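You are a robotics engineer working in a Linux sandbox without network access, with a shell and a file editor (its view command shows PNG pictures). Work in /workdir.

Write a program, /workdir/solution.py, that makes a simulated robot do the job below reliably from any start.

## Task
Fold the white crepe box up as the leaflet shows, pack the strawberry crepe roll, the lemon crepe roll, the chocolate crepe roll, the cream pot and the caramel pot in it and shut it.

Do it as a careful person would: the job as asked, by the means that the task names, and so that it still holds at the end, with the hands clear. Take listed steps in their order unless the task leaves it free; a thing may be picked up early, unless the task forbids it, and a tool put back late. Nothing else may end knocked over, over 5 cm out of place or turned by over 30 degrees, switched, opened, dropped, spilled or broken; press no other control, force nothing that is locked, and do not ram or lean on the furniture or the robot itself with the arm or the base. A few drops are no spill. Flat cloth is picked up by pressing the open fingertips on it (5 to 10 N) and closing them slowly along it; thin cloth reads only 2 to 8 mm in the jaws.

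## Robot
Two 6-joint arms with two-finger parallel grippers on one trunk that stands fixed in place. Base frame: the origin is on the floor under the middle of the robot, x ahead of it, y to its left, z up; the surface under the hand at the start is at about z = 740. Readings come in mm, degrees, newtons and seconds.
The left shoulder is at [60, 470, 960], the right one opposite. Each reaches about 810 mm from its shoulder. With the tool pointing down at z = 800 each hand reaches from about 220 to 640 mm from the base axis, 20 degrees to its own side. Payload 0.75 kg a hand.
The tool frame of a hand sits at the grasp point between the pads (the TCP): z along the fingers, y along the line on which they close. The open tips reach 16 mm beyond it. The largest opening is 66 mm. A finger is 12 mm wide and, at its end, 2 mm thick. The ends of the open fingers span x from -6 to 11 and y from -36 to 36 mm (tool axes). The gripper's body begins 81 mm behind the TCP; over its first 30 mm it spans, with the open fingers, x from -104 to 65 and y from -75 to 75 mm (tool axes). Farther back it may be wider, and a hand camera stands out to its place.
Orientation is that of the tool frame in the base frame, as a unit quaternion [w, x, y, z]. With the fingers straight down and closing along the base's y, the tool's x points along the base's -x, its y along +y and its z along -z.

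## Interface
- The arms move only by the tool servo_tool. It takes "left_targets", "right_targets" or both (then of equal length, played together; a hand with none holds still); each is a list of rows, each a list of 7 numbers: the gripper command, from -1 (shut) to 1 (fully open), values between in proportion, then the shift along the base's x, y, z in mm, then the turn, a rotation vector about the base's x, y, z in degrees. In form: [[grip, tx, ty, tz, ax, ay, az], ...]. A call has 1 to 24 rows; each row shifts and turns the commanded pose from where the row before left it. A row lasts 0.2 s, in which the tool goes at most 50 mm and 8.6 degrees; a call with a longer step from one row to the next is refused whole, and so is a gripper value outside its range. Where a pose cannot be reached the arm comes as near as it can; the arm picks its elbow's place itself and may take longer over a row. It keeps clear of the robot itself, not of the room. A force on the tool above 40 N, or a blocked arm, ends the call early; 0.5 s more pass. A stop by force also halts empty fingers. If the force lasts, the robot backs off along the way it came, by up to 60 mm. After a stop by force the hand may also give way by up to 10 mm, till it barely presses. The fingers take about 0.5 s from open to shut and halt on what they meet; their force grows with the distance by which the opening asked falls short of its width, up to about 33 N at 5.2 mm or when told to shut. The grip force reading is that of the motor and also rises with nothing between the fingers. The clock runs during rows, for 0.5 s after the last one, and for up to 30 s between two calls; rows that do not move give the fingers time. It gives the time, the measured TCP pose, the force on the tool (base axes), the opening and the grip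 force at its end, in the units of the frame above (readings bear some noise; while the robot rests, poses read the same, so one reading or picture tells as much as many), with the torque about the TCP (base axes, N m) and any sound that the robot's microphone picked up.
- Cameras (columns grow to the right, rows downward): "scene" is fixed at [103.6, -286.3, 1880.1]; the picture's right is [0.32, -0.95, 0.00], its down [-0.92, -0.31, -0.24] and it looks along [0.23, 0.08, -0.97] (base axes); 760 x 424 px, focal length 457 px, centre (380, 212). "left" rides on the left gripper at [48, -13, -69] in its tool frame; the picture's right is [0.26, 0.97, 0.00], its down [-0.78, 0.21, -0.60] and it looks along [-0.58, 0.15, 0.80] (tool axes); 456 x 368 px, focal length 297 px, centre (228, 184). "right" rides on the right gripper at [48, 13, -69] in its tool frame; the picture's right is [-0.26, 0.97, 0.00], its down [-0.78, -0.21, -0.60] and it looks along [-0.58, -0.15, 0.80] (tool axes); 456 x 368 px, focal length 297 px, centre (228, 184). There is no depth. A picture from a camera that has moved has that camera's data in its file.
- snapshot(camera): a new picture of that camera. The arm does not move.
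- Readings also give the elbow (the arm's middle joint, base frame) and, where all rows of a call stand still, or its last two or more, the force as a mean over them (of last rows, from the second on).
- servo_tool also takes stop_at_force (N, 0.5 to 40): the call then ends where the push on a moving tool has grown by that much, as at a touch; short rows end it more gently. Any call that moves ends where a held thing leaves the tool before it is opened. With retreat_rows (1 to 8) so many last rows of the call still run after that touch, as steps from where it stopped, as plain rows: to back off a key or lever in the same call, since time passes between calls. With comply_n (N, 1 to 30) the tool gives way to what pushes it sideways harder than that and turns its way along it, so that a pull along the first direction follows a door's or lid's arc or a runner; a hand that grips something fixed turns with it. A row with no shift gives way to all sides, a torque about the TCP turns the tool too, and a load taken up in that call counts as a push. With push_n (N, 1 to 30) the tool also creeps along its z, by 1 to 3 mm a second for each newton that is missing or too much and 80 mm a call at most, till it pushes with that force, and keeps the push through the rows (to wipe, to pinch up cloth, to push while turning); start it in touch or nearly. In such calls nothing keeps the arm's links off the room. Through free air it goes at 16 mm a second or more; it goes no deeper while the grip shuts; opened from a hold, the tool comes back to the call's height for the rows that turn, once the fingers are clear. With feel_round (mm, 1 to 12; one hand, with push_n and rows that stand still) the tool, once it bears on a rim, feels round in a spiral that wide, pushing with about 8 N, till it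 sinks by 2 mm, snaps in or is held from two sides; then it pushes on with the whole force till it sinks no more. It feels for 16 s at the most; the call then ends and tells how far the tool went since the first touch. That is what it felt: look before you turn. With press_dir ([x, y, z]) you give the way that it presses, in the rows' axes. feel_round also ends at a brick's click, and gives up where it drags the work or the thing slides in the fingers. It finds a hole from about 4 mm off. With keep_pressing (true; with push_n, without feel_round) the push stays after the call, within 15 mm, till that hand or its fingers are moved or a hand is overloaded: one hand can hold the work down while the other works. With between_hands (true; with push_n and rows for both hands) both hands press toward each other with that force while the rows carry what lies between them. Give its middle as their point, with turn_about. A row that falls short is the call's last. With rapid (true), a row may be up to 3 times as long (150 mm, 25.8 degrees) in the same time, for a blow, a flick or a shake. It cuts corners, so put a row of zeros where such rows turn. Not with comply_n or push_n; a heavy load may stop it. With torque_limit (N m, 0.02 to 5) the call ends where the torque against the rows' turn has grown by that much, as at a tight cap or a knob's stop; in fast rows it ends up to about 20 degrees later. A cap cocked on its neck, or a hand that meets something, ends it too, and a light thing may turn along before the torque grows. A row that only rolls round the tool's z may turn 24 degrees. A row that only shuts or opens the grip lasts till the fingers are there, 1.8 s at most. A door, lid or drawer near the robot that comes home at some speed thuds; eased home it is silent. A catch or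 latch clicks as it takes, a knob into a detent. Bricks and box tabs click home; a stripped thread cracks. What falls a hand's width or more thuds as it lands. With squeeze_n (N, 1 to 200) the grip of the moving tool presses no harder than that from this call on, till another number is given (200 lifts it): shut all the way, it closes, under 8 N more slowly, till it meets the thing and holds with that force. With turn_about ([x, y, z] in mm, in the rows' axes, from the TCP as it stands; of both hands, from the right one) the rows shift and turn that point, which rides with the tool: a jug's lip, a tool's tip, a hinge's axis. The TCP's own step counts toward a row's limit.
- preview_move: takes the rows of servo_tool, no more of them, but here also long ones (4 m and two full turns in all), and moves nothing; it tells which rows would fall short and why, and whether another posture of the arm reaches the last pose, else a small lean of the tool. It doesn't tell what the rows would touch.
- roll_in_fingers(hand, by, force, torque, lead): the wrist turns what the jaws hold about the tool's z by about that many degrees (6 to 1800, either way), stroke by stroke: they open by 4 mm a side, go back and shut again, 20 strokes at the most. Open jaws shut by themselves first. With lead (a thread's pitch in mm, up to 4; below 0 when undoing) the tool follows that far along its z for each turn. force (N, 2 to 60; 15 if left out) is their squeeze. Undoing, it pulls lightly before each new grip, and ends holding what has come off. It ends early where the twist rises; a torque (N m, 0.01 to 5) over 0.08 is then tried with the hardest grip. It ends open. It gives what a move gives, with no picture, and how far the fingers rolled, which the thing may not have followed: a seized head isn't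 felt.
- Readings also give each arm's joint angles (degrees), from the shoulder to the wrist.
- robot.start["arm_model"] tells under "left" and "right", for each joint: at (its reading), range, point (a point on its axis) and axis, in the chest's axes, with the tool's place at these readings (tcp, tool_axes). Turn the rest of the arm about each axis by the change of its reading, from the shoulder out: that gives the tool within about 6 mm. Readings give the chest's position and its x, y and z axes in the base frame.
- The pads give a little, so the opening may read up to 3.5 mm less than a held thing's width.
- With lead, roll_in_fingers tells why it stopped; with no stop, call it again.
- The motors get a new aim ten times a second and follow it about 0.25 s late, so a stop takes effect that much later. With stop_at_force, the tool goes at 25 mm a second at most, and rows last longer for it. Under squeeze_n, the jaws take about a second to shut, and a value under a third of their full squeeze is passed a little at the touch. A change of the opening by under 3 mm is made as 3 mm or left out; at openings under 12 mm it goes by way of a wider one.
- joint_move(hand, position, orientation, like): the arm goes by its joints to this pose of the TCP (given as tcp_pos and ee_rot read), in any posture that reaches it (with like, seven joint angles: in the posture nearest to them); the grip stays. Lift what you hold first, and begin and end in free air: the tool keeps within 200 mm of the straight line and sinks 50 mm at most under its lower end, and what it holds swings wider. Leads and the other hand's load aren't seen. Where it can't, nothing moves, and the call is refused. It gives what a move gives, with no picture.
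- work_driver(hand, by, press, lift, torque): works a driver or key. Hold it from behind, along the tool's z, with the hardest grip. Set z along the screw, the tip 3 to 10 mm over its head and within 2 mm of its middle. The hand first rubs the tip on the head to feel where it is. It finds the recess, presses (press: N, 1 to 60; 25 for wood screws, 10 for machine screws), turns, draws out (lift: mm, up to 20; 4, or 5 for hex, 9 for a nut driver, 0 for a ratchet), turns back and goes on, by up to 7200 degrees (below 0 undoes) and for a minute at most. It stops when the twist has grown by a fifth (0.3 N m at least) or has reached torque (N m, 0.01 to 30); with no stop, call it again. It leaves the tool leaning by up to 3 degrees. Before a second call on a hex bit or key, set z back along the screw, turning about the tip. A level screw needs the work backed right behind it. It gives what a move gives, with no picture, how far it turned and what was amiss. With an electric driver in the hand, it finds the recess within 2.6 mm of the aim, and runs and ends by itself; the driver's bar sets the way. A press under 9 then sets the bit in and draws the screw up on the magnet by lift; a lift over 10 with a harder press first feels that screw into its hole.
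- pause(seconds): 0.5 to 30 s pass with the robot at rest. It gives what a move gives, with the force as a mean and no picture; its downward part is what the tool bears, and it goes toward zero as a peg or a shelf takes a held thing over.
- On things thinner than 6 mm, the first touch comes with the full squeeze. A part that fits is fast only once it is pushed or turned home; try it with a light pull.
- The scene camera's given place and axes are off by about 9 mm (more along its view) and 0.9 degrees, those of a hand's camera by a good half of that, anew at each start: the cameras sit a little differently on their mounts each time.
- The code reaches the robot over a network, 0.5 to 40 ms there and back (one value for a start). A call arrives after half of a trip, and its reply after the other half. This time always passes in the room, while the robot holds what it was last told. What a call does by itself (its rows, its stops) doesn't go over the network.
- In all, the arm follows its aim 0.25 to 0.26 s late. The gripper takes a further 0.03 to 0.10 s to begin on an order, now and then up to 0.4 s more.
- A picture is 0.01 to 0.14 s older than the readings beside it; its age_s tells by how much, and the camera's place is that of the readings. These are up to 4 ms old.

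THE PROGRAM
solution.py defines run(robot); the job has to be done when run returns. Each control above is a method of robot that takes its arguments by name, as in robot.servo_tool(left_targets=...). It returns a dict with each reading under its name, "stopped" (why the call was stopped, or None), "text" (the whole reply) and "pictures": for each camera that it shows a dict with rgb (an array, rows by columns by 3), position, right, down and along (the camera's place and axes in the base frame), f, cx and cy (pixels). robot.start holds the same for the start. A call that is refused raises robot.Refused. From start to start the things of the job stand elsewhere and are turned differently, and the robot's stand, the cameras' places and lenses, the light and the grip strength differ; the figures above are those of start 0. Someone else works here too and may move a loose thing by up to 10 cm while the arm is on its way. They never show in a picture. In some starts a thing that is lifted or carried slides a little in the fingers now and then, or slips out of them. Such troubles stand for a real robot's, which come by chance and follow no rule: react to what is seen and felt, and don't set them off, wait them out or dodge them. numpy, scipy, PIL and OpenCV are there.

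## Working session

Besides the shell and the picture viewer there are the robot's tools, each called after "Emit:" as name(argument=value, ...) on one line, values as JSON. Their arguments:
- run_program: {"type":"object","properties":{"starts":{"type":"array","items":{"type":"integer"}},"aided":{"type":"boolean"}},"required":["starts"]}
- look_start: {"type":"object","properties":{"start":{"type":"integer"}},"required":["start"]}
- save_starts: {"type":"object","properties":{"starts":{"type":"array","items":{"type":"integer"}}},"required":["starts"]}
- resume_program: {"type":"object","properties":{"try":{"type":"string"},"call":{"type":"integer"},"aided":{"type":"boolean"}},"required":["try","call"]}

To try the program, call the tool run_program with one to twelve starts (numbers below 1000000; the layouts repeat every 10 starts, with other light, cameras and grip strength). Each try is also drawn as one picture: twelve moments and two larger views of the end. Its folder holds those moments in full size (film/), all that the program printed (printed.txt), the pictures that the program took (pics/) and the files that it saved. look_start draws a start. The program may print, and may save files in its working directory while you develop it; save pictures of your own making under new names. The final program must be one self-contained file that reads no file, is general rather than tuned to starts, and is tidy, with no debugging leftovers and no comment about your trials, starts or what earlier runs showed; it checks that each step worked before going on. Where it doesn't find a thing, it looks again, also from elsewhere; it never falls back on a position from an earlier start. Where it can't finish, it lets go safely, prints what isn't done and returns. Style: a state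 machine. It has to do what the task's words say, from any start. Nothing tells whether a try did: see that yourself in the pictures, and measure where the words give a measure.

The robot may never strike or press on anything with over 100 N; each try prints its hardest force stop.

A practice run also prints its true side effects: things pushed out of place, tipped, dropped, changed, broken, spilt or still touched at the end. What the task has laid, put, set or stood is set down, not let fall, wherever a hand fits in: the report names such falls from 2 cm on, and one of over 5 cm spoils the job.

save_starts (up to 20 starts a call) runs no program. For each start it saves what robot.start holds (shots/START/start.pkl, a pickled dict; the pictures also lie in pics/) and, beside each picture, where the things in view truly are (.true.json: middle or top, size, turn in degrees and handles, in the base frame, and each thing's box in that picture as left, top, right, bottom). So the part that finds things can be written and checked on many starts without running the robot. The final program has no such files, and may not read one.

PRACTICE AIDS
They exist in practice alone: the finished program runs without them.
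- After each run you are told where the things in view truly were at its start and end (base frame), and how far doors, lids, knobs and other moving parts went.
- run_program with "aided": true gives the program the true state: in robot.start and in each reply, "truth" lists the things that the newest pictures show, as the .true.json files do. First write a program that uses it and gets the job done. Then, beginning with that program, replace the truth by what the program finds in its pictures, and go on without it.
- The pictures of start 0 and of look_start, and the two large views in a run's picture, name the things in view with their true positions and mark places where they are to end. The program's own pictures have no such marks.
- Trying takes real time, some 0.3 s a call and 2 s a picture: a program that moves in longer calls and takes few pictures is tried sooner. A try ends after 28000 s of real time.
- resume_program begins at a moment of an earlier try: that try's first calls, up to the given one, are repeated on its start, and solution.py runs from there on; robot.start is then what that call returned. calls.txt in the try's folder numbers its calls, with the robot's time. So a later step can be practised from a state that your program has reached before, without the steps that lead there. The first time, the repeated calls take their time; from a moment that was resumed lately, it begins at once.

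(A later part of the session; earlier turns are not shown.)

```bash
cd /workdir; ls; cat solution.py; wc -l src/*; cat src/a_base.py src/b_arm.py
```

```text
dev
pics
runs
shots
solution.py
src
start0
tmp
import sys; sys.path.insert(0,'/workdir/dev')
from harness import *
@experiment
def run(robot):
    j=restore(robot,'064_start3','frontup'); r=j.robot; L,R=r.arms
    j.box.pose[0]=388
    j.fork(); save(j,'forked'); j.rise(L,by=70); j.box['rim']=j.box['inner']=90; j.look(L,'scene')
   96 src/a_base.py
  283 src/b_arm.py
  147 src/c_box.py
  206 src/d_sight.py
  116 src/f_cell.py
  234 src/g_fold.py
 1082 total
"""Fold a roll-end box up from its flat blank, pack it and shut it, with two arms.

Lengths are in mm, angles in degrees and forces in N.  The program works in a frame in which the
blank's lid lies to the robot's right; if it lies to the left, readings and orders are mirrored.
"""
import re
from collections import namedtuple

import cv2
import numpy as np
from scipy.spatial import ConvexHull
from scipy.spatial.transform import Rotation

TABLE = 740.0
EX, EY, EZ = np.eye(3)
ZERO = np.zeros(3)


class Trouble(Exception):
    """A step did not go as planned."""


class Slipped(Trouble):
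    """What the fingers held has left them."""


# ---------------------------------------------------------------------------------- geometry

def vec(*values):
    return np.array(values, float)


def norm(v):
    return float(np.linalg.norm(v))


def unit(v):
    return np.asarray(v, float) / norm(v)


def sin(angle):
    return np.sin(np.radians(angle))


def cos(angle):
    return np.cos(np.radians(angle))


def atan2(y, x):
    return np.degrees(np.arctan2(y, x))


def wrap(angle):
    return (angle + 180) % 360 - 180


def turn(rotation_vector):
    return cv2.Rodrigues(np.radians(np.asarray(rotation_vector, float)))[0]


def turn_vector(matrix):
    return Rotation.from_matrix(matrix).as_rotvec(degrees=True)


def tool_axes(along, closing):
    """The tool's orientation with its fingers along one direction and closing along another."""
    z = unit(along)
    y = unit(closing - z * (z @ closing))
    return np.column_stack([np.cross(y, z), y, z])


class Solid:
    """A convex body, given by its corners."""

    def __init__(self, corners):
        self.corners = np.array(corners, float)
        planes = np.unique(ConvexHull(self.corners).equations.round(5), axis=0)
        self.normals, self.offsets = planes[:, :3], planes[:, 3]

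    @classmethod
    def block(cls, xs, ys, zs):
        return cls([(x, y, z) for x in xs for y in ys for z in zs])

    def distance(self, points):
        """How far each point lies outside (less than the true distance near corners)."""
        return (points @ self.normals.T + self.offsets).max(-1)

    def hides(self, eye, points, margin=0.0):
        """Whether the body lies between the eye and each point."""
        start = self.normals @ eye + self.offsets - margin
        rate = (points - eye) @ self.normals.T
        with np.errstate(divide='ignore', invalid='ignore'):
            at = -start / rate
        enter = np.where(rate < 0, at, 0).max(1)
        leave = np.where(rate >= 0, at, 1).min(1)
        return np.maximum(enter, 0) < np.minimum(leave, 1)
# -------------------------------------------------------------------------------------- arms

OPEN = 66.0
TIP = vec(2.5, 0, 16)                       # the middle of the shut fingertips, in tool axes
DOWN = np.diag([-1.0, 1.0, -1.0])
MOST = 35.0                                 # the largest force reading that is planned for
JOINT_LOW = vec(-175, -102, 4, -172, 12, -172)
JOINT_HIGH = vec(175, 68, 176, 172, 124, 172)
PLAY = vec(.15, .68, .42, .2, .22, .2)      # how far friction keeps each joint behind its aim
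SAG = vec(0, .16, .17, 1.0, .1, .3)         # how far each joint gives to gravity, per N m
GIVE = vec(.8, .21, .21, .8, .35, 2.0)      # how far it gives to a load on the tool, per N m

BODY = [Solid.block((-24, 24), (-75, 75), (-125, -81)),
        Solid.block((38, 68), (-35, 35), (-95, -58)),
        Solid.block((-104, -24), (-45, 45), (-145, -92)),
        Solid.block((-35, 35), (-35, 35), (-200, -125))]
FINGER = Solid([(TIP[0] + x * half, y, z) for x in (-1, 1)
                for z, half, thick in ((16, 6, 2), (-39, 23, 20), (-62, 30, 20), (-81, 30, 20))
                for y in (0, thick)])

Way = namedtuple('Way', 'p R grip push', defaults=(None, None))
Way.__doc__ = """A pose of the TCP, with the opening and the force to exert there."""


def way(place, axes, point=TIP, grip=None, push=None):
    """The Way that puts a point of the tool at a place."""
    return Way(place - axes @ point, axes, grip, push)


def finger_tip(side, opening=OPEN):
    """The inner edge of the tip of the finger on the tool's +y or -y side."""
    return TIP + vec(0, side * opening / 2, 0)


class Arm:
    """One arm: its kinematics, its errors and what it was last told."""

    def __init__(self, name):
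        self.name = name
        self.side = 1 if name == 'left' else -1
        self.shoulder = vec(60, 470 * self.side, 960)
        self.offset = np.zeros(6)       # true less read joint angles
        self.mount = np.zeros(6)        # shift and turn of the camera on its mount
        self.trim = np.zeros(6)         # learnt share of the joints' lag
        self.sense = np.zeros(6)        # which way each joint last moved
        self.read = self.aim = self.order = None
        self.force = ZERO
        self.opening = self.grip = OPEN
        self.push = ZERO

    def chain(self, q):
        """The TCP's place and axes, and a point on and the direction of each joint's axis."""
        roll = -self.side * EZ
        links = ((ZERO, roll), (ZERO, EY), (vec(59.5, 0, 300), EY),
                 (300 * EZ, roll), (ZERO, EY), (ZERO, roll))
        p, R, points, axes = self.shoulder, np.eye(3), [], []
        for (shift, axis), angle in zip(links, q):
            p = p + R @ shift
            points.append(p)
            axes.append(R @ axis)
            R = R @ turn(axis * angle)
        return p + 199.8 * R[:, 2], R, np.array(points), np.array(axes)

    def joints(self, p, R):
        """The joint angles for a pose of the TCP, or None if it is too far away."""
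        wrist = p - 199.8 * R[:, 2] - self.shoulder
        upper, skew = np.hypot(59.5, 300), atan2(59.5, 300)
        c = (wrist @ wrist - upper ** 2 - 300 ** 2) / (600 * upper)
        if abs(c) > 1:
            return None
        bend = np.degrees(np.arccos(c))
        waist = atan2(wrist[1], wrist[0])
        lift = atan2(norm(wrist[:2]), wrist[2]) - atan2(300 * sin(bend), upper + 300 * c) - skew
        M = (turn(waist * EZ) @ turn((lift + bend + skew) * EY)).T @ R
        s = -self.side
        return vec(s * waist, lift, bend + skew, s * atan2(M[1, 2], M[0, 2]),
                   atan2(norm(M[:2, 2]), M[2, 2]), s * atan2(M[2, 1], -M[2, 0]))

    def reach(self, target):
        """The joint angles for a Way, or None if the arm can't take it with room to spare."""
        q = self.joints(target.p, target.R)
        if q is None or q[2] < 28 or np.any(q < JOINT_LOW) or np.any(q > JOINT_HIGH):
            return None
        return q

    def pose(self):
        """Where the TCP truly is."""
        return Way(*self.chain(self.read + self.offset)[:2])

    def aimed(self):
        """Where the TCP is meant to be."""
        return Way(*self.chain(self.aim)[:2])

    def place(self, point=TIP):
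        p, R = self.pose()[:2]
        return p + R @ point

    def lag(self, q, push):
        """How far the joints stay behind their orders at these angles."""
        p, R, points, axes = self.chain(q)
        elbow, wrist = points[2], points[3]
        moment = GIVE * np.sum(np.cross(axes, p - points) * push, 1) / 1000
        for last, mass, middle in ((2, .8, (self.shoulder + elbow) / 2), (3, .7, (elbow + wrist) / 2),
                                   (6, .8, wrist + R @ vec(-10, 0, 100))):
            moment[:last] += (SAG * np.cross(axes, middle - points)[:, 2])[:last] * mass * 9.81e-3
        return moment + PLAY * self.sense + self.trim

    def bearable(self, q, push):
        """As much of a push as keeps the force reading, with the joints' friction in it, off its limit."""
        p, _, points, axes = self.chain(q)
        levers = np.hstack([np.cross(axes, p - points) / 1000, axes])
        friction = np.linalg.solve(levers, PLAY * self.sense / GIVE)[:3]
        return next((push * share for share in np.arange(1, .3, -.03) if norm(push * share + friction) < MOST), push * .3)

    def row(self, q, grip, push):
        """The servo row that brings the joints to these true angles."""
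        self.sense = np.clip(self.sense + (q - self.aim) / .08, -1, 1)
        self.aim, self.grip, self.push = q, grip, push
        p, R = self.chain(q - self.offset + self.lag(q, self.bearable(q, push)))[:2]
        (p0, R0), self.order = self.order, (p, R)
        return [np.clip(2 * grip / OPEN - 1, -1, 1), *(p - p0), *turn_vector(R @ R0.T)]

    def solids(self, q=None, opening=None):
        """The arm's bodies, each as (solid, origin, axes)."""
        p, R, points, _ = self.chain(self.read + self.offset if q is None else q)
        half = (self.opening if opening is None else opening) / 2
        parts = [(body, p, R) for body in BODY]
        parts += [(FINGER, p + R[:, 1] * s * half, R * vec(1, s, 1)) for s in (1, -1)]
        for a, b in ((points[0], points[2]), (points[2], points[3])):
            parts.append((LINK, a, tool_axes(b - a, np.cross(b - a, EZ) + 1e-6 * EY)))
        return parts


LINK = Solid.block((-45, 45), (-45, 45), (-40, 335))


class Robot:
    """The two arms, moved in true coordinates, and the cameras."""

    def __init__(self, link):
        self.link = link
        self.mirrored = False
        self.left, self.right = self.arms = Arm('left'), Arm('right')
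        self.heard = []
        self.take(link.start)
        for arm in self.arms:
            self.restart(arm)
            arm.order = (arm.order[0] + vec(1, 0, 8), DOWN)

    def outer(self, name):
        """What the robot calls this hand or camera."""
        return {'left': 'right', 'right': 'left'}.get(name, name) if self.mirrored else name

    def flip(self):
        return vec(1, -1 if self.mirrored else 1, 1)

    def mirror(self):
        """Swap left and right in all that follows."""
        self.mirrored = not self.mirrored
        self.left, self.right = self.arms = self.right, self.left
        m = vec(1, -1, 1)
        for arm, name in zip(self.arms, ('left', 'right')):
            arm.name, arm.side, arm.shoulder = name, -arm.side, arm.shoulder * m
            arm.order = (arm.order[0] * m, arm.order[1] * np.outer(m, m))

    def take(self, reply):
        m = self.flip()
        for arm in self.arms:
            name = self.outer(arm.name)
            w, x, y, z = reply[name + '_ee_rot']
            R = Rotation.from_quat([x, y, z, w]).as_matrix() * np.outer(m, m)
            q = arm.joints(np.array(reply[name + '_tcp_pos']) * m, R)
            arm.read = np.delete(reply[name + '_joint angles'], 2) if q is None else q
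            arm.opening = reply[name + '_opening']
            arm.force = np.array(reply[name + '_force']) * m
        self.time = reply['t']

    @staticmethod
    def restart(arm):
        """After a stop the orders go on from where the arm stands."""
        arm.aim, arm.order, arm.push = arm.read + arm.offset, arm.chain(arm.read)[:2], ZERO

    def play(self, steps, holding=False, **options):
        """Send each arm through its list of (joint angles, opening, push)."""
        m = self.flip()
        signs = np.r_[1, m, m * m[1]]
        table, owners = [], []
        for i in range(max(map(len, steps.values()))):
            rows = np.array([signs * arm.row(*path[min(i, len(path) - 1)]) for arm, path in steps.items()])
            parts = int(max(max(norm(row[1:4]) / 49, norm(row[4:]) / 8.5) for row in rows)) + 1
            rows[:, 1:] /= parts
            table, owners = table + [rows] * parts, owners + [i] * parts
        for first in range(0, len(table), 24):
            chunk = np.array(table[first:first + 24])
            rows = {self.outer(arm.name) + '_targets': chunk[:, i].tolist() for i, arm in enumerate(steps)}
            reply = self.link.servo_tool(**rows, **options)
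            self.take(reply)
            self.heard += [str(reply[key]) for key in reply if 'sound' in key or 'heard' in key]
            why = reply['stopped'] or ('out of reach' if any('reach' in key for key in reply) else '')
            if not why:
                continue
            for arm in steps:
                self.restart(arm)
            if 'left the tool' not in why:
                raise Trouble(f'the move was stopped: {why}')
            if holding:
                raise Slipped('what the fingers held has left them')
            row = re.search(r'row (\d+)', why)
            done = owners[first + min(int(row[1]) if row else 24, len(chunk)) - 1]
            return self.play({arm: path[min(done, len(path) - 1):] for arm, path in steps.items()}, **options)

    def move(self, paths, speed=26.0, spin=5.5, hold=0, **options):
        """Move the arms in straight lines through their Ways, which they pass together."""
        paths = {arm: [path] if isinstance(path, Way) else path for arm, path in paths.items()}
        now = {arm: arm.aimed()._replace(grip=arm.grip, push=arm.push) for arm in paths}
        steps = {arm: [] for arm in paths}
        for i in range(max(map(len, paths.values()))):
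            legs, count = {}, 1
            for arm, path in paths.items():
                a, b = now[arm], path[min(i, len(path) - 1)]
                b = Way(b.p, b.R, a.grip if b.grip is None else b.grip, ZERO if b.push is None else b.push)
                swing = turn_vector(b.R @ a.R.T)
                count = max(count, int(np.ceil(max(norm(b.p - a.p) / speed + norm(b.push - a.push) / 12, norm(swing) / spin) - 1e-3)))
                legs[arm], now[arm] = (a, b, swing), b
            for arm, (a, b, swing) in legs.items():
                for t in np.arange(1, count + 1) / count:
                    q = arm.reach(Way(a.p + (b.p - a.p) * t, turn(swing * t) @ a.R))
                    if q is None:
                        raise Trouble(f'the {self.outer(arm.name)} arm does not reach {b.p.round()}')
                    steps[arm].append((q, a.grip + (b.grip - a.grip) * t, a.push + (b.push - a.push) * t))
        self.play({arm: path + path[-1:] * hold for arm, path in steps.items()}, **options)

    def swing(self, targets):
        """Move the arms through free air, each joint evenly."""
        steps = {}
        for arm, target in targets.items():
            end = arm.reach(target)
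            if end is None:
                raise Trouble(f'the {self.outer(arm.name)} arm does not reach {target.p.round()}')
            probe = [arm.chain(q) for q in np.linspace(arm.aim, end, 11)]
            pace = max(max(norm(a[0] - b[0]) / 34, norm(turn_vector(a[1] @ b[1].T)) / 6.8)
                       for a, b in zip(probe, probe[1:]))
            grip = arm.grip if target.grip is None else target.grip
            steps[arm] = [(q, grip, ZERO) for q in np.linspace(arm.aim, end, int(10 * pace) + 2)[1:]]
        self.play(steps)

    def settle(self, *arms, within=0.7):
        """Correct what the arms, in free air, still are off their aims."""
        for _ in range(2):
            off = [arm for arm in arms if norm(arm.pose().p - arm.aimed().p) > within]
            if not off:
                break
            for arm in off:
                error = arm.aim - arm.read - arm.offset
                arm.trim += np.where(np.abs(arm.sense) > .9, error, 0)
                arm.sense = np.where(np.abs(error) > .04, np.sign(error), arm.sense)
            self.play({arm: [(arm.aim, arm.grip, ZERO)] for arm in off})

    def insist(self, arm, direction, within=0.8, rounds=3):
        """Push harder in a direction till the arm is no longer short of its aim."""
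        for _ in range(rounds):
            short = (arm.aimed().p - arm.pose().p) @ direction
            if short < within or norm(arm.force) > MOST - 5:
                break
            give = (arm.chain(arm.aim + arm.lag(arm.aim, direction) - arm.lag(arm.aim, ZERO))[0] - arm.aimed().p) @ direction
            self.play({arm: [(arm.aim, arm.grip, arm.push + direction * min(5, short / give))]})

    def set_grip(self, arm, opening, rows=3, **options):
        self.play({arm: [(arm.aim, opening, arm.push)] * rows}, **options)

    def wait(self, seconds):
        self.take(self.link.pause(seconds=seconds))

    def picture(self, camera):
        """A new picture, as (pixels, focal length, centre, camera place, camera axes)."""
        name = self.outer(camera)
        shot = self.link.snapshot(camera=name)['pictures'][name]
        m = self.flip()
        rgb, centre = np.asarray(shot['rgb']), vec(shot['cx'], shot['cy'])
        axes = np.column_stack([shot['right'], shot['down'], shot['along']]) * m[:, None]
        if self.mirrored:
            rgb, centre[0], axes[:, 0] = rgb[:, ::-1].copy(), rgb.shape[1] - centre[0], -axes[:, 0]
        return rgb, shot['f'], centre - .5, np.array(shot['position']) * m, axes
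```

```bash
cd /workdir; cat src/c_box.py src/g_fold.py
```

```text
# --------------------------------------------------------------------------------------- box

CARD = 3.2          # thickness of the card
NEAR, FAR = -1, 1   # the box's two sides, as the robot sees them


def both_halves(half):
    return half + [(-x, y) for x, y in reversed(half)]


class Panel:
    """One flat part of the blank.  The blank's x runs across it, its y toward the front wall."""

    def __init__(self, parent, hinge, outward, outline):
        self.parent = parent
        self.hinge, self.outward = vec(*hinge, 0), vec(*outward, 0)
        self.outline = np.array([(x, y, 0) for x, y in outline], float)
        self.solid = Solid([p + EZ * z for p in self.outline for z in (-CARD / 2, CARD / 2)])


def make_panels():
    panels = {
        'base': Panel(None, (0, 0), (0, 0), both_halves([(101.6, -106.5), (101.6, 106.5)])),
        'front': Panel('base', (0, 106.5), (0, 1), both_halves([(102.7, 106.5), (102.7, 159.7)])),
        'rim': Panel('front', (0, 159.7), (0, 1), both_halves([(98.2, 159.7), (98.2, 166.3)])),
        'inner': Panel('rim', (0, 166.3), (0, 1), both_halves(
            [(98, 166.3), (95.7, 216.6), (72.5, 216.6), (72.5, 219.7), (39.5, 219.7), (39.5, 216.6)])),
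        'back': Panel('base', (0, -106.5), (0, -1), both_halves([(101.3, -106.5), (101.3, -159.8)])),
        'lid': Panel('back', (0, -159.8), (0, -1), both_halves([(97.2, -159.8), (97.2, -362.6)])),
        'flap': Panel('lid', (0, -362.6), (0, -1), both_halves([(92, -362.6), (80.5, -407)]))}
    ear = [(104.3, 103.1), (152.7, 103.1), (152.7, 142), (142.5, 162.2), (104.3, 162.2)]
    wing = [(97.2, 165.3), (105.6, 168), (112.2, 172), (119.8, 180), (125.6, 188), (132.4, 200),
            (140.6, 217), (140.6, 338), (97.2, 355.5)]
    for s in (NEAR, FAR):
        panels['side', s] = Panel('base', (101.6 * s, 0), (s, 0), [
            (x * s, y) for x, y in ((101.6, -103.1), (154.5, -103.1), (154.5, 103.1), (101.6, 103.1))])
        for name, end in (('front ear', 1), ('back ear', -1)):
            panels[name, s] = Panel(('side', s), (128.5 * s, 103.1 * end), (0, end),
                                    [(x * s, y * end) for x, y in ear])
        panels['wing', s] = Panel('lid', (97.2 * s, -260), (s, 0), [(x * s, -y) for x, y in wing])
    return panels


PANELS = make_panels()
NAMES = list(PANELS)
INDEX = {name: i for i, name in enumerate(NAMES)}
WIDTH = {'side': 52.9, 'wing': 43.4, 'flap': 44.4, 'inner': 50.3}


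def lineage(name):
    return [] if name is None else [name] + lineage(PANELS[name].parent)


# CARRIES[i, j]: turning panel i about its hinge moves panel j.
CARRIES = np.array([[a in lineage(b) for b in NAMES] for a in NAMES])


def cut_edges(step=5.0):
    """Points along the card's cut edges: panel, place, outward normal and gap to the next panel."""
    lines = []
    for name, panel in PANELS.items():
        middle = panel.outline.mean(0)
        for a, b in zip(panel.outline, np.roll(panel.outline, -1, 0)):
            normal = unit(np.cross(b - a, EZ))
            lines.append((name, a, b, normal * np.sign(normal @ (a - middle))))
    for s in (NEAR, FAR):
        for y, normal in ((97.5, EY), (101.7, -EY)):
            lines.append(('base', vec(38 * s, y, 0), vec(74 * s, y, 0), normal))
    found = []
    for name, a, b, normal in lines:
        count = int(norm(b - a) / step)
        for p in (a + (b - a) * (i + .5) / count for i in range(count)):
            if all(panel.solid.distance(p + normal * .5) > 0
                   for other, panel in PANELS.items() if other != name):
                found.append((INDEX[name], p, normal))
    return [np.array(column) for column in zip(*found)]


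EDGE_PANEL, EDGE_POINT, EDGE_NORMAL = cut_edges()
Hinge = namedtuple('Hinge', 'origin out up axis')
Hinge.__doc__ = """A crease: its middle, and its panel's direction and inner face's normal."""


class Box:
    """Where the box stands and how far each of its creases is folded."""

    def __init__(self, x=0.0, y=0.0, yaw=0.0):
        self.pose = vec(x, y, TABLE + CARD / 2, 0, 0, yaw)     # place, tilts about x and y, yaw
        self.angles = np.zeros(len(NAMES))

    def __getitem__(self, name):
        return self.angles[INDEX[name]]

    def __setitem__(self, name, angle):
        self.angles[INDEX[name]] = angle

    def folded(self, angles):
        """A copy with some creases at other angles."""
        box = Box()
        box.pose, box.angles = self.pose.copy(), self.angles.copy()
        for name, angle in angles.items():
            box[name] = angle
        return box

    @property
    def axes(self):
        return turn([*self.pose[3:5], 0]) @ turn(self.pose[5] * EZ)

    def frames(self):
        """For each panel the (shift, rotation) that takes the flat blank's points to their places."""
        frames = {'base': (self.pose[:3].copy(), self.axes)}
        for name, panel in PANELS.items():
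            if panel.parent:
                shift, R = frames[panel.parent]
                own = R @ turn(np.cross(panel.outward, EZ) * self[name])
                frames[name] = (shift + (R - own) @ panel.hinge, own)
        return frames

    def point(self, name, x, y, z=0.0):
        """Where a point of the flat blank is, z over the middle of this panel's card."""
        shift, R = self.frames()[name]
        return shift + R @ vec(x, y, z)

    def at(self, x, y, height=0.0):
        """A place in the base's axes, at a height over the table."""
        return self.point('base', x, y, height - CARD / 2)

    def hinge(self, name, angle=None):
        shift, R = (self if angle is None else self.folded({name: angle})).frames()[name]
        out, up = R @ PANELS[name].outward, R[:, 2]
        return Hinge(shift + R @ PANELS[name].hinge, out, up, np.cross(out, up))

    def lip(self, name, angle):
        """The middle of the outer face's free edge, with the panel folded this far."""
        hinge = self.hinge(name, angle)
        return hinge.origin + hinge.out * WIDTH[name[0] if type(name) is tuple else name] - hinge.up * CARD / 2

    def solids(self):
        return [(PANELS[name].solid, *frame) for name, frame in self.frames().items()]

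    def edges(self, eye):
        """The outline of the faces that are turned to the eye: points, normals and directions."""
        shifts, turns = (np.array(a)[EDGE_PANEL] for a in zip(*self.frames().values()))
        points = shifts + np.einsum('nij,nj->ni', turns, EDGE_POINT)
        normals, faces = np.einsum('nij,nj->ni', turns, EDGE_NORMAL), turns[:, :, 2]
        toward = np.sign(np.sum((eye - points) * faces, 1))[:, None]
        return points + faces * toward * CARD / 2, normals, np.cross(normals, faces)
# ----------------------------------------------------------------------------------- folding

def lasting(bend):
    """The fold that a fresh crease keeps after it has been bent this far."""
    return max(0.0, .58 * (bend - 15.5))


def spring(bend, kept=0.0):
    """The moment, in N mm, with which a wall's crease resists at this bend."""
    return 6 * max(0.0, bend - max(kept, lasting(bend)))


FRONT = ['front', 'rim', 'inner', ('side', NEAR), ('front ear', NEAR), ('front ear', FAR)]


class Folder(Cell):
    """The ways of folding one crease."""

    def flip_for(self, arm, ways):
        """Which finger (+1 or -1) to use so that the arm reaches ways(finger) with the least wrist roll."""
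        rolls = {}
        for flip in (1, -1):
            joints = [arm.reach(target) for target in ways(flip)]
            if all(q is not None for q in joints):
                rolls[flip] = max(abs(q[5]) for q in joints)
        if not rolls:
            raise Trouble('the box is out of reach')
        return min(rolls, key=rolls.get)

    def bear_down(self, arm, target, most=32):
        """Land on a Way and press on it as hard as the force limit allows.  Gives its height error."""
        self.robot.move({arm: target._replace(push=-13 * EZ)}, speed=2.5)
        more = np.sqrt(max(0, most ** 2 - norm(arm.force[:2]) ** 2)) - arm.force[2]
        self.robot.move({arm: [target._replace(push=-np.clip(13 + share * more, 13, 30) * EZ) for share in (.5, 1)]})
        return arm.pose().p[2] - target.p[2]

    def pinch(self, arm, name, along, roll=50):
        """Raise a low panel: one fingertip holds its crease down, the other takes its edge round."""
        robot, start = self.robot, self.box[name]
        flat = self.box.hinge(name, 0)
        span, rise = np.array([flat.out, flat.up]) @ (self.box.lip(name, start) - flat.origin)
        inset = min(9.0, OPEN - 4 - span)
        gap, top, push = inset + span, CARD / 2 - 1, -27 * EZ
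        wide, tilt = min(OPEN, gap + 5), atan2(3.0 if start < 5 else 1.5, gap)

        def at(flip, lean, opening=gap, height=0.0, grip=None, push=None):
            flat = self.box.hinge(name, 0)
            slid = np.clip(gap - 2.5 - opening, 0, inset) - max(0, opening - gap) / 2
            foot = flat.origin + flat.axis * along + flat.out * (slid - inset) + flat.up * (top + height)
            axes = turn(flat.axis * (lean - tilt)) @ tool_axes(-flat.up, flat.out * flip)
            return way(foot, axes, finger_tip(-flip, opening), grip, push)

        flip = self.flip_for(arm, lambda flip: [at(flip, 0), at(flip, roll), at(flip, 0, height=90)])
        above = lambda: at(flip, 0, wide, 70 + rise / 2, wide)
        if norm(arm.aimed().p - above().p) > 30:
            robot.swing({arm: above()})
            self.look(arm, shift=3)
        robot.move({arm: at(flip, 0, wide, 9, wide)}, speed=15)
        robot.settle(arm)
        top += self.bear_down(arm, at(flip, 0, wide))
        self.note(arm, name, 'landed')
        try:
            robot.set_grip(arm, gap - 12, 6, squeeze_n=12)
            held = arm.opening
            self.note(arm, name, 'squeezed')
            robot.move({arm: [at(flip, lean, held, push=push) for lean in np.linspace(0, 16, 5)[1:]] +
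                        [at(flip, lean, held - lean / 12, grip=gap - 16, push=push) for lean in np.linspace(20, roll, 8)]},
                       squeeze_n=12 if start < 3 else 14, holding=True)
            self.note(arm, name, 'rolled')
            back = max(0, lasting(start + roll) - start)
            robot.move({arm: [at(flip, lean, arm.opening, push=push * .7) for lean in np.linspace(roll, back, 8)[1:]]}, holding=True)
        except Slipped:
            back = 0
        robot.move({arm: at(flip, back, arm.opening, 5, arm.opening + 9)}, hold=1, squeeze_n=200)
        robot.move({arm: [at(flip, back / 2, wide, 14, wide), above()]}, speed=18)
        self.box[name] = lasting(start * 1.4 + roll)
        self.look(arm, unsure={name: (start - 3, self.box[name] + 12)})

    def crease(self, arm, name, along, bend, seconds):
        """Take a raised panel by its faces, bend it well over and hold it there."""
        robot, start = self.robot, self.box[name]
        press = -EZ * (.6 if name == 'inner' else 1)
        depth = min(self.box.lip(name, start)[2] - TABLE - 2, self.box.lip(name, 90)[2] - TABLE - 22)

        def at(flip, angle, height=0.0, wide=0.0, grip=None, push=None):
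            flat = self.box.hinge(name, 0)
            axes = turn(flat.axis * max(0, angle - 90)) @ tool_axes(-flat.up, flat.out * flip)
            edge = self.box.lip(name, angle) + flat.axis * along + flat.up * height
            slant = min(angle, 90)
            opening = (depth * cos(slant) + CARD) / sin(slant)
            return way(edge, axes, finger_tip(flip, opening) - EZ * depth, opening + wide if grip is None else grip, push)

        flip = self.flip_for(arm, lambda flip: [at(flip, start), at(flip, bend), at(flip, start, 90)])
        robot.swing({arm: at(flip, start, 85, 16)})
        self.look(arm, shift=3)
        robot.move({arm: at(flip, start, 25, 16)}, speed=15)
        robot.settle(arm)
        robot.move({arm: at(flip, start, 1, 16)}, speed=6)
        half = max(start, 45)
        robot.move({arm: [at(flip, angle, 0, -7, push=8 * press) for angle in np.linspace(start, half, 5)]}, squeeze_n=18)
        robot.move({arm: [at(flip, angle, 0, -7, push=8 * press) for angle in np.linspace(half, 90, 9)]}, hold=1, squeeze_n=200)
        self.note(arm, name, 'closed')
        over = np.linspace(90, bend, 13)
        robot.move({arm: [at(flip, angle, grip=0, push=np.interp(angle, (90, bend), (8, 15)) * press) for angle in over[1:]]})
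        self.note(arm, name, 'bent')
        for span in seconds:
            robot.wait(span)
        self.note(arm, name, 'held')
        robot.move({arm: [at(flip, angle, grip=0, push=5 * press) for angle in over[-2::-1]]})
        robot.move({arm: at(flip, 90, grip=36)}, hold=2)
        robot.move({arm: at(flip, 90, 80, grip=36)})
        self.box[name] = lasting(bend) + 10
        self.look(arm, unsure={name: (start, 105)})

    def fold_ears(self, side, bend=160):
        """Take both ears of a side wall by their faces and bend each well in, while the other holds the box."""
        robot, ears = self.robot, {self.left: ('front ear', side), self.right: ('back ear', side)}
        starts, tilt = {arm: self.box[name] for arm, name in ears.items()}, 15 if side == NEAR else 2

        def at(arm, angle, height=0.0, grip=None):
            box = self.box.folded({('side', side): min(self.box['side', side], np.interp(angle, (0, 30), (105, 90)))})
            hinge, rise = box.hinge(ears[arm], angle), box.hinge(('side', side)).out
            axes = tool_axes(hinge.out * sin(tilt) - rise * cos(tilt), side * np.cross(hinge.out, rise))
            return way(hinge.origin + hinge.out * 45 + rise * (8 + height), axes, grip=grip)

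        robot.swing({arm: at(arm, starts[arm], 65, 40) for arm in ears})
        self.look(*ears, shift=3)
        robot.move({arm: at(arm, starts[arm]) for arm in ears}, speed=15)
        robot.settle(*ears)
        robot.move({arm: at(arm, starts[arm], grip=0) for arm in ears}, hold=3, squeeze_n=200)
        for arm, name in ears.items():
            robot.move({arm: [at(arm, angle) for angle in np.linspace(starts[arm], bend, 21)[1:]]}, spin=8, hold=4)
            self.note(arm, name, 'bent')
            robot.move({arm: [at(arm, angle) for angle in np.linspace(bend, 86, 11)[1:]]}, spin=8)
            self.box[name] = lasting(bend)
        robot.move({arm: at(arm, 86, grip=30) for arm in ears}, hold=2)
        robot.move({arm: at(arm, 86, 65) for arm in ears}, speed=18)
        self.look(*ears, unsure={name: (55, 100) for name in ears.values()})

    def raise_side(self, arm, name, along, bend, seconds):
        """Take a flat panel up and crease it so that it stays near upright."""
        for _ in range(6):
            if self.box[name] > (22 if name == 'inner' else 27):
                return self.crease(arm, name, along, bend, seconds)
            self.pinch(arm, name, along)
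        raise Trouble(f'the {name} does not come up')

    def hold_base(self):
        """Pin the base down with the right hand's fingertips.  Gives the Way that keeps it so."""
        arm, up = self.right, self.box.axes
        axes = up @ leaning(arm, 0, 33, EY)
        at = lambda height: way(self.box.at(0, -20, CARD + height), axes, grip=0)
        self.robot.swing({arm: at(90)})
        self.robot.move({arm: at(9)}, speed=15)
        self.robot.settle(arm)
        self.bear_down(arm, at(-1))
        arm.aim, arm.sense = arm.read + arm.offset, np.zeros(6)
        return arm.aimed()

    def roll_front(self):
        """Stand the front wall up against the ears, and fold the inner wall down over them into its slots."""
        robot, box, arm = self.robot, self.box, self.left
        outward = box.axes[:, 1]

        def along(angle):
            return outward * cos(angle) + EZ * sin(angle)

        def lower_tip(place, lean, opening=OPEN, grip=OPEN, push=ZERO):
            return way(place, tool_axes(-along(90 - lean), outward), finger_tip(1, opening), grip, push)

        def on_wall(angle, radius, proud):
            return box.at(0, 106.5, CARD / 2) + along(angle) * radius + along(angle - 90) * proud

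        def play(path, **options):
            braces = [hold._replace(push=-27 * EZ - .7 * outward * (step.push @ outward)) for step in path]
            robot.move({arm: path, self.right: braces}, **options)

        hold = self.hold_base()
        robot.swing({arm: lower_tip(on_wall(0, 70, 0) + along(45) * 85, 45)})
        self.look(arm, shift=3)
        robot.move({arm: lower_tip(on_wall(0, 70, -7), 45)}, speed=15)
        robot.settle(arm)
        play([lower_tip(on_wall(0, radius, 1), 45, push=-3 * EZ) for radius in (66, 57)], speed=3)
        self.note(arm, FRONT, 'under')
        lift = lambda angle, kept: lower_tip(on_wall(angle, 55.5, .3), 45, push=along(angle + 115) * spring(angle, kept) / 50)
        play([lift(angle, 0) for angle in np.arange(5, 76, 5)])
        self.note(arm, FRONT, 'lifted')
        play([lift(angle, 34) for angle in np.arange(69, 38, -6)] + [lower_tip(on_wall(30, 72, 6), 50)], speed=8)
        box['front'] = 34
        self.look(arm, unsure={'front': (0, 50)})
        kept = box['front']
        play([lower_tip(on_wall(kept, radius, 7), 52) for radius in (68, 43)], speed=8)
        robot.settle(arm)
        self.note(arm, FRONT, 'in')
        press = lambda angle: along(angle + 95) * (spring(angle, kept) / 44 + np.interp(angle, (70, 90), (0, 3)))
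        for a, b in ((kept, 50), (50, 70), (70, 90)):
            play([lower_tip(on_wall(angle, 43, 1.6), np.interp(angle, (50, 90), (52, 42)), push=press(angle))
                  for angle in np.linspace(a, b, 6)[1:]])
            self.note(arm, FRONT, 'up')
        box['front'] = 90
        self.hold = hold
        self.note(self.right, [], 'holder')

    def fork(self):
        robot, box, arm, hold = self.robot, self.box, self.left, self.hold
        outward = box.axes[:, 1]
        start = box['rim'] + box['inner']

        def at(total, slack=0.0):
            rim = np.interp(total, (start, 135, 180), (box['rim'], 12, 90))
            inner = box.folded({'front': 90, 'rim': rim, 'inner': total - rim}).point('inner', 0, 166.3 + 40, -CARD / 2)
            outer = box.at(0, 106.5 + CARD / 2, min(45, inner[2] - TABLE))
            opening = norm(outer - inner)
            closing = unit(outer - inner)
            push = -outward * np.interp(total, (110, 175), (9, 2)) - EZ * np.interp(total, (start, 110), (1, 7))
            return way(outer, tool_axes(-EZ + closing * closing[2], closing), finger_tip(1, opening + slack), opening + slack, push)

        def play(path, **options):
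            braces = [hold._replace(push=-22 * EZ - .7 * outward * (step.push @ outward)) for step in path]
            robot.move({arm: path, self.right: braces}, **options)

        play([at(start, 14)], speed=4)
        self.note(arm, FRONT, 'start')
        for a, b in ((start, 100), (100, 120), (120, 140), (140, 160), (160, 170), (170, 175), (175, 180)):
            play([at(total) for total in np.linspace(a, b, 7)], speed=4, spin=3)
            self.note(arm, FRONT, 'fork %d' % b)
        play([at(180)._replace(grip=0)], hold=4)
        self.note(arm, FRONT, 'shut')
        print(robot.heard)
        play([at(180, 25)], hold=4)
        self.note(arm, FRONT, 'open')

    def note(self, arm, name, tag):
        pass
```

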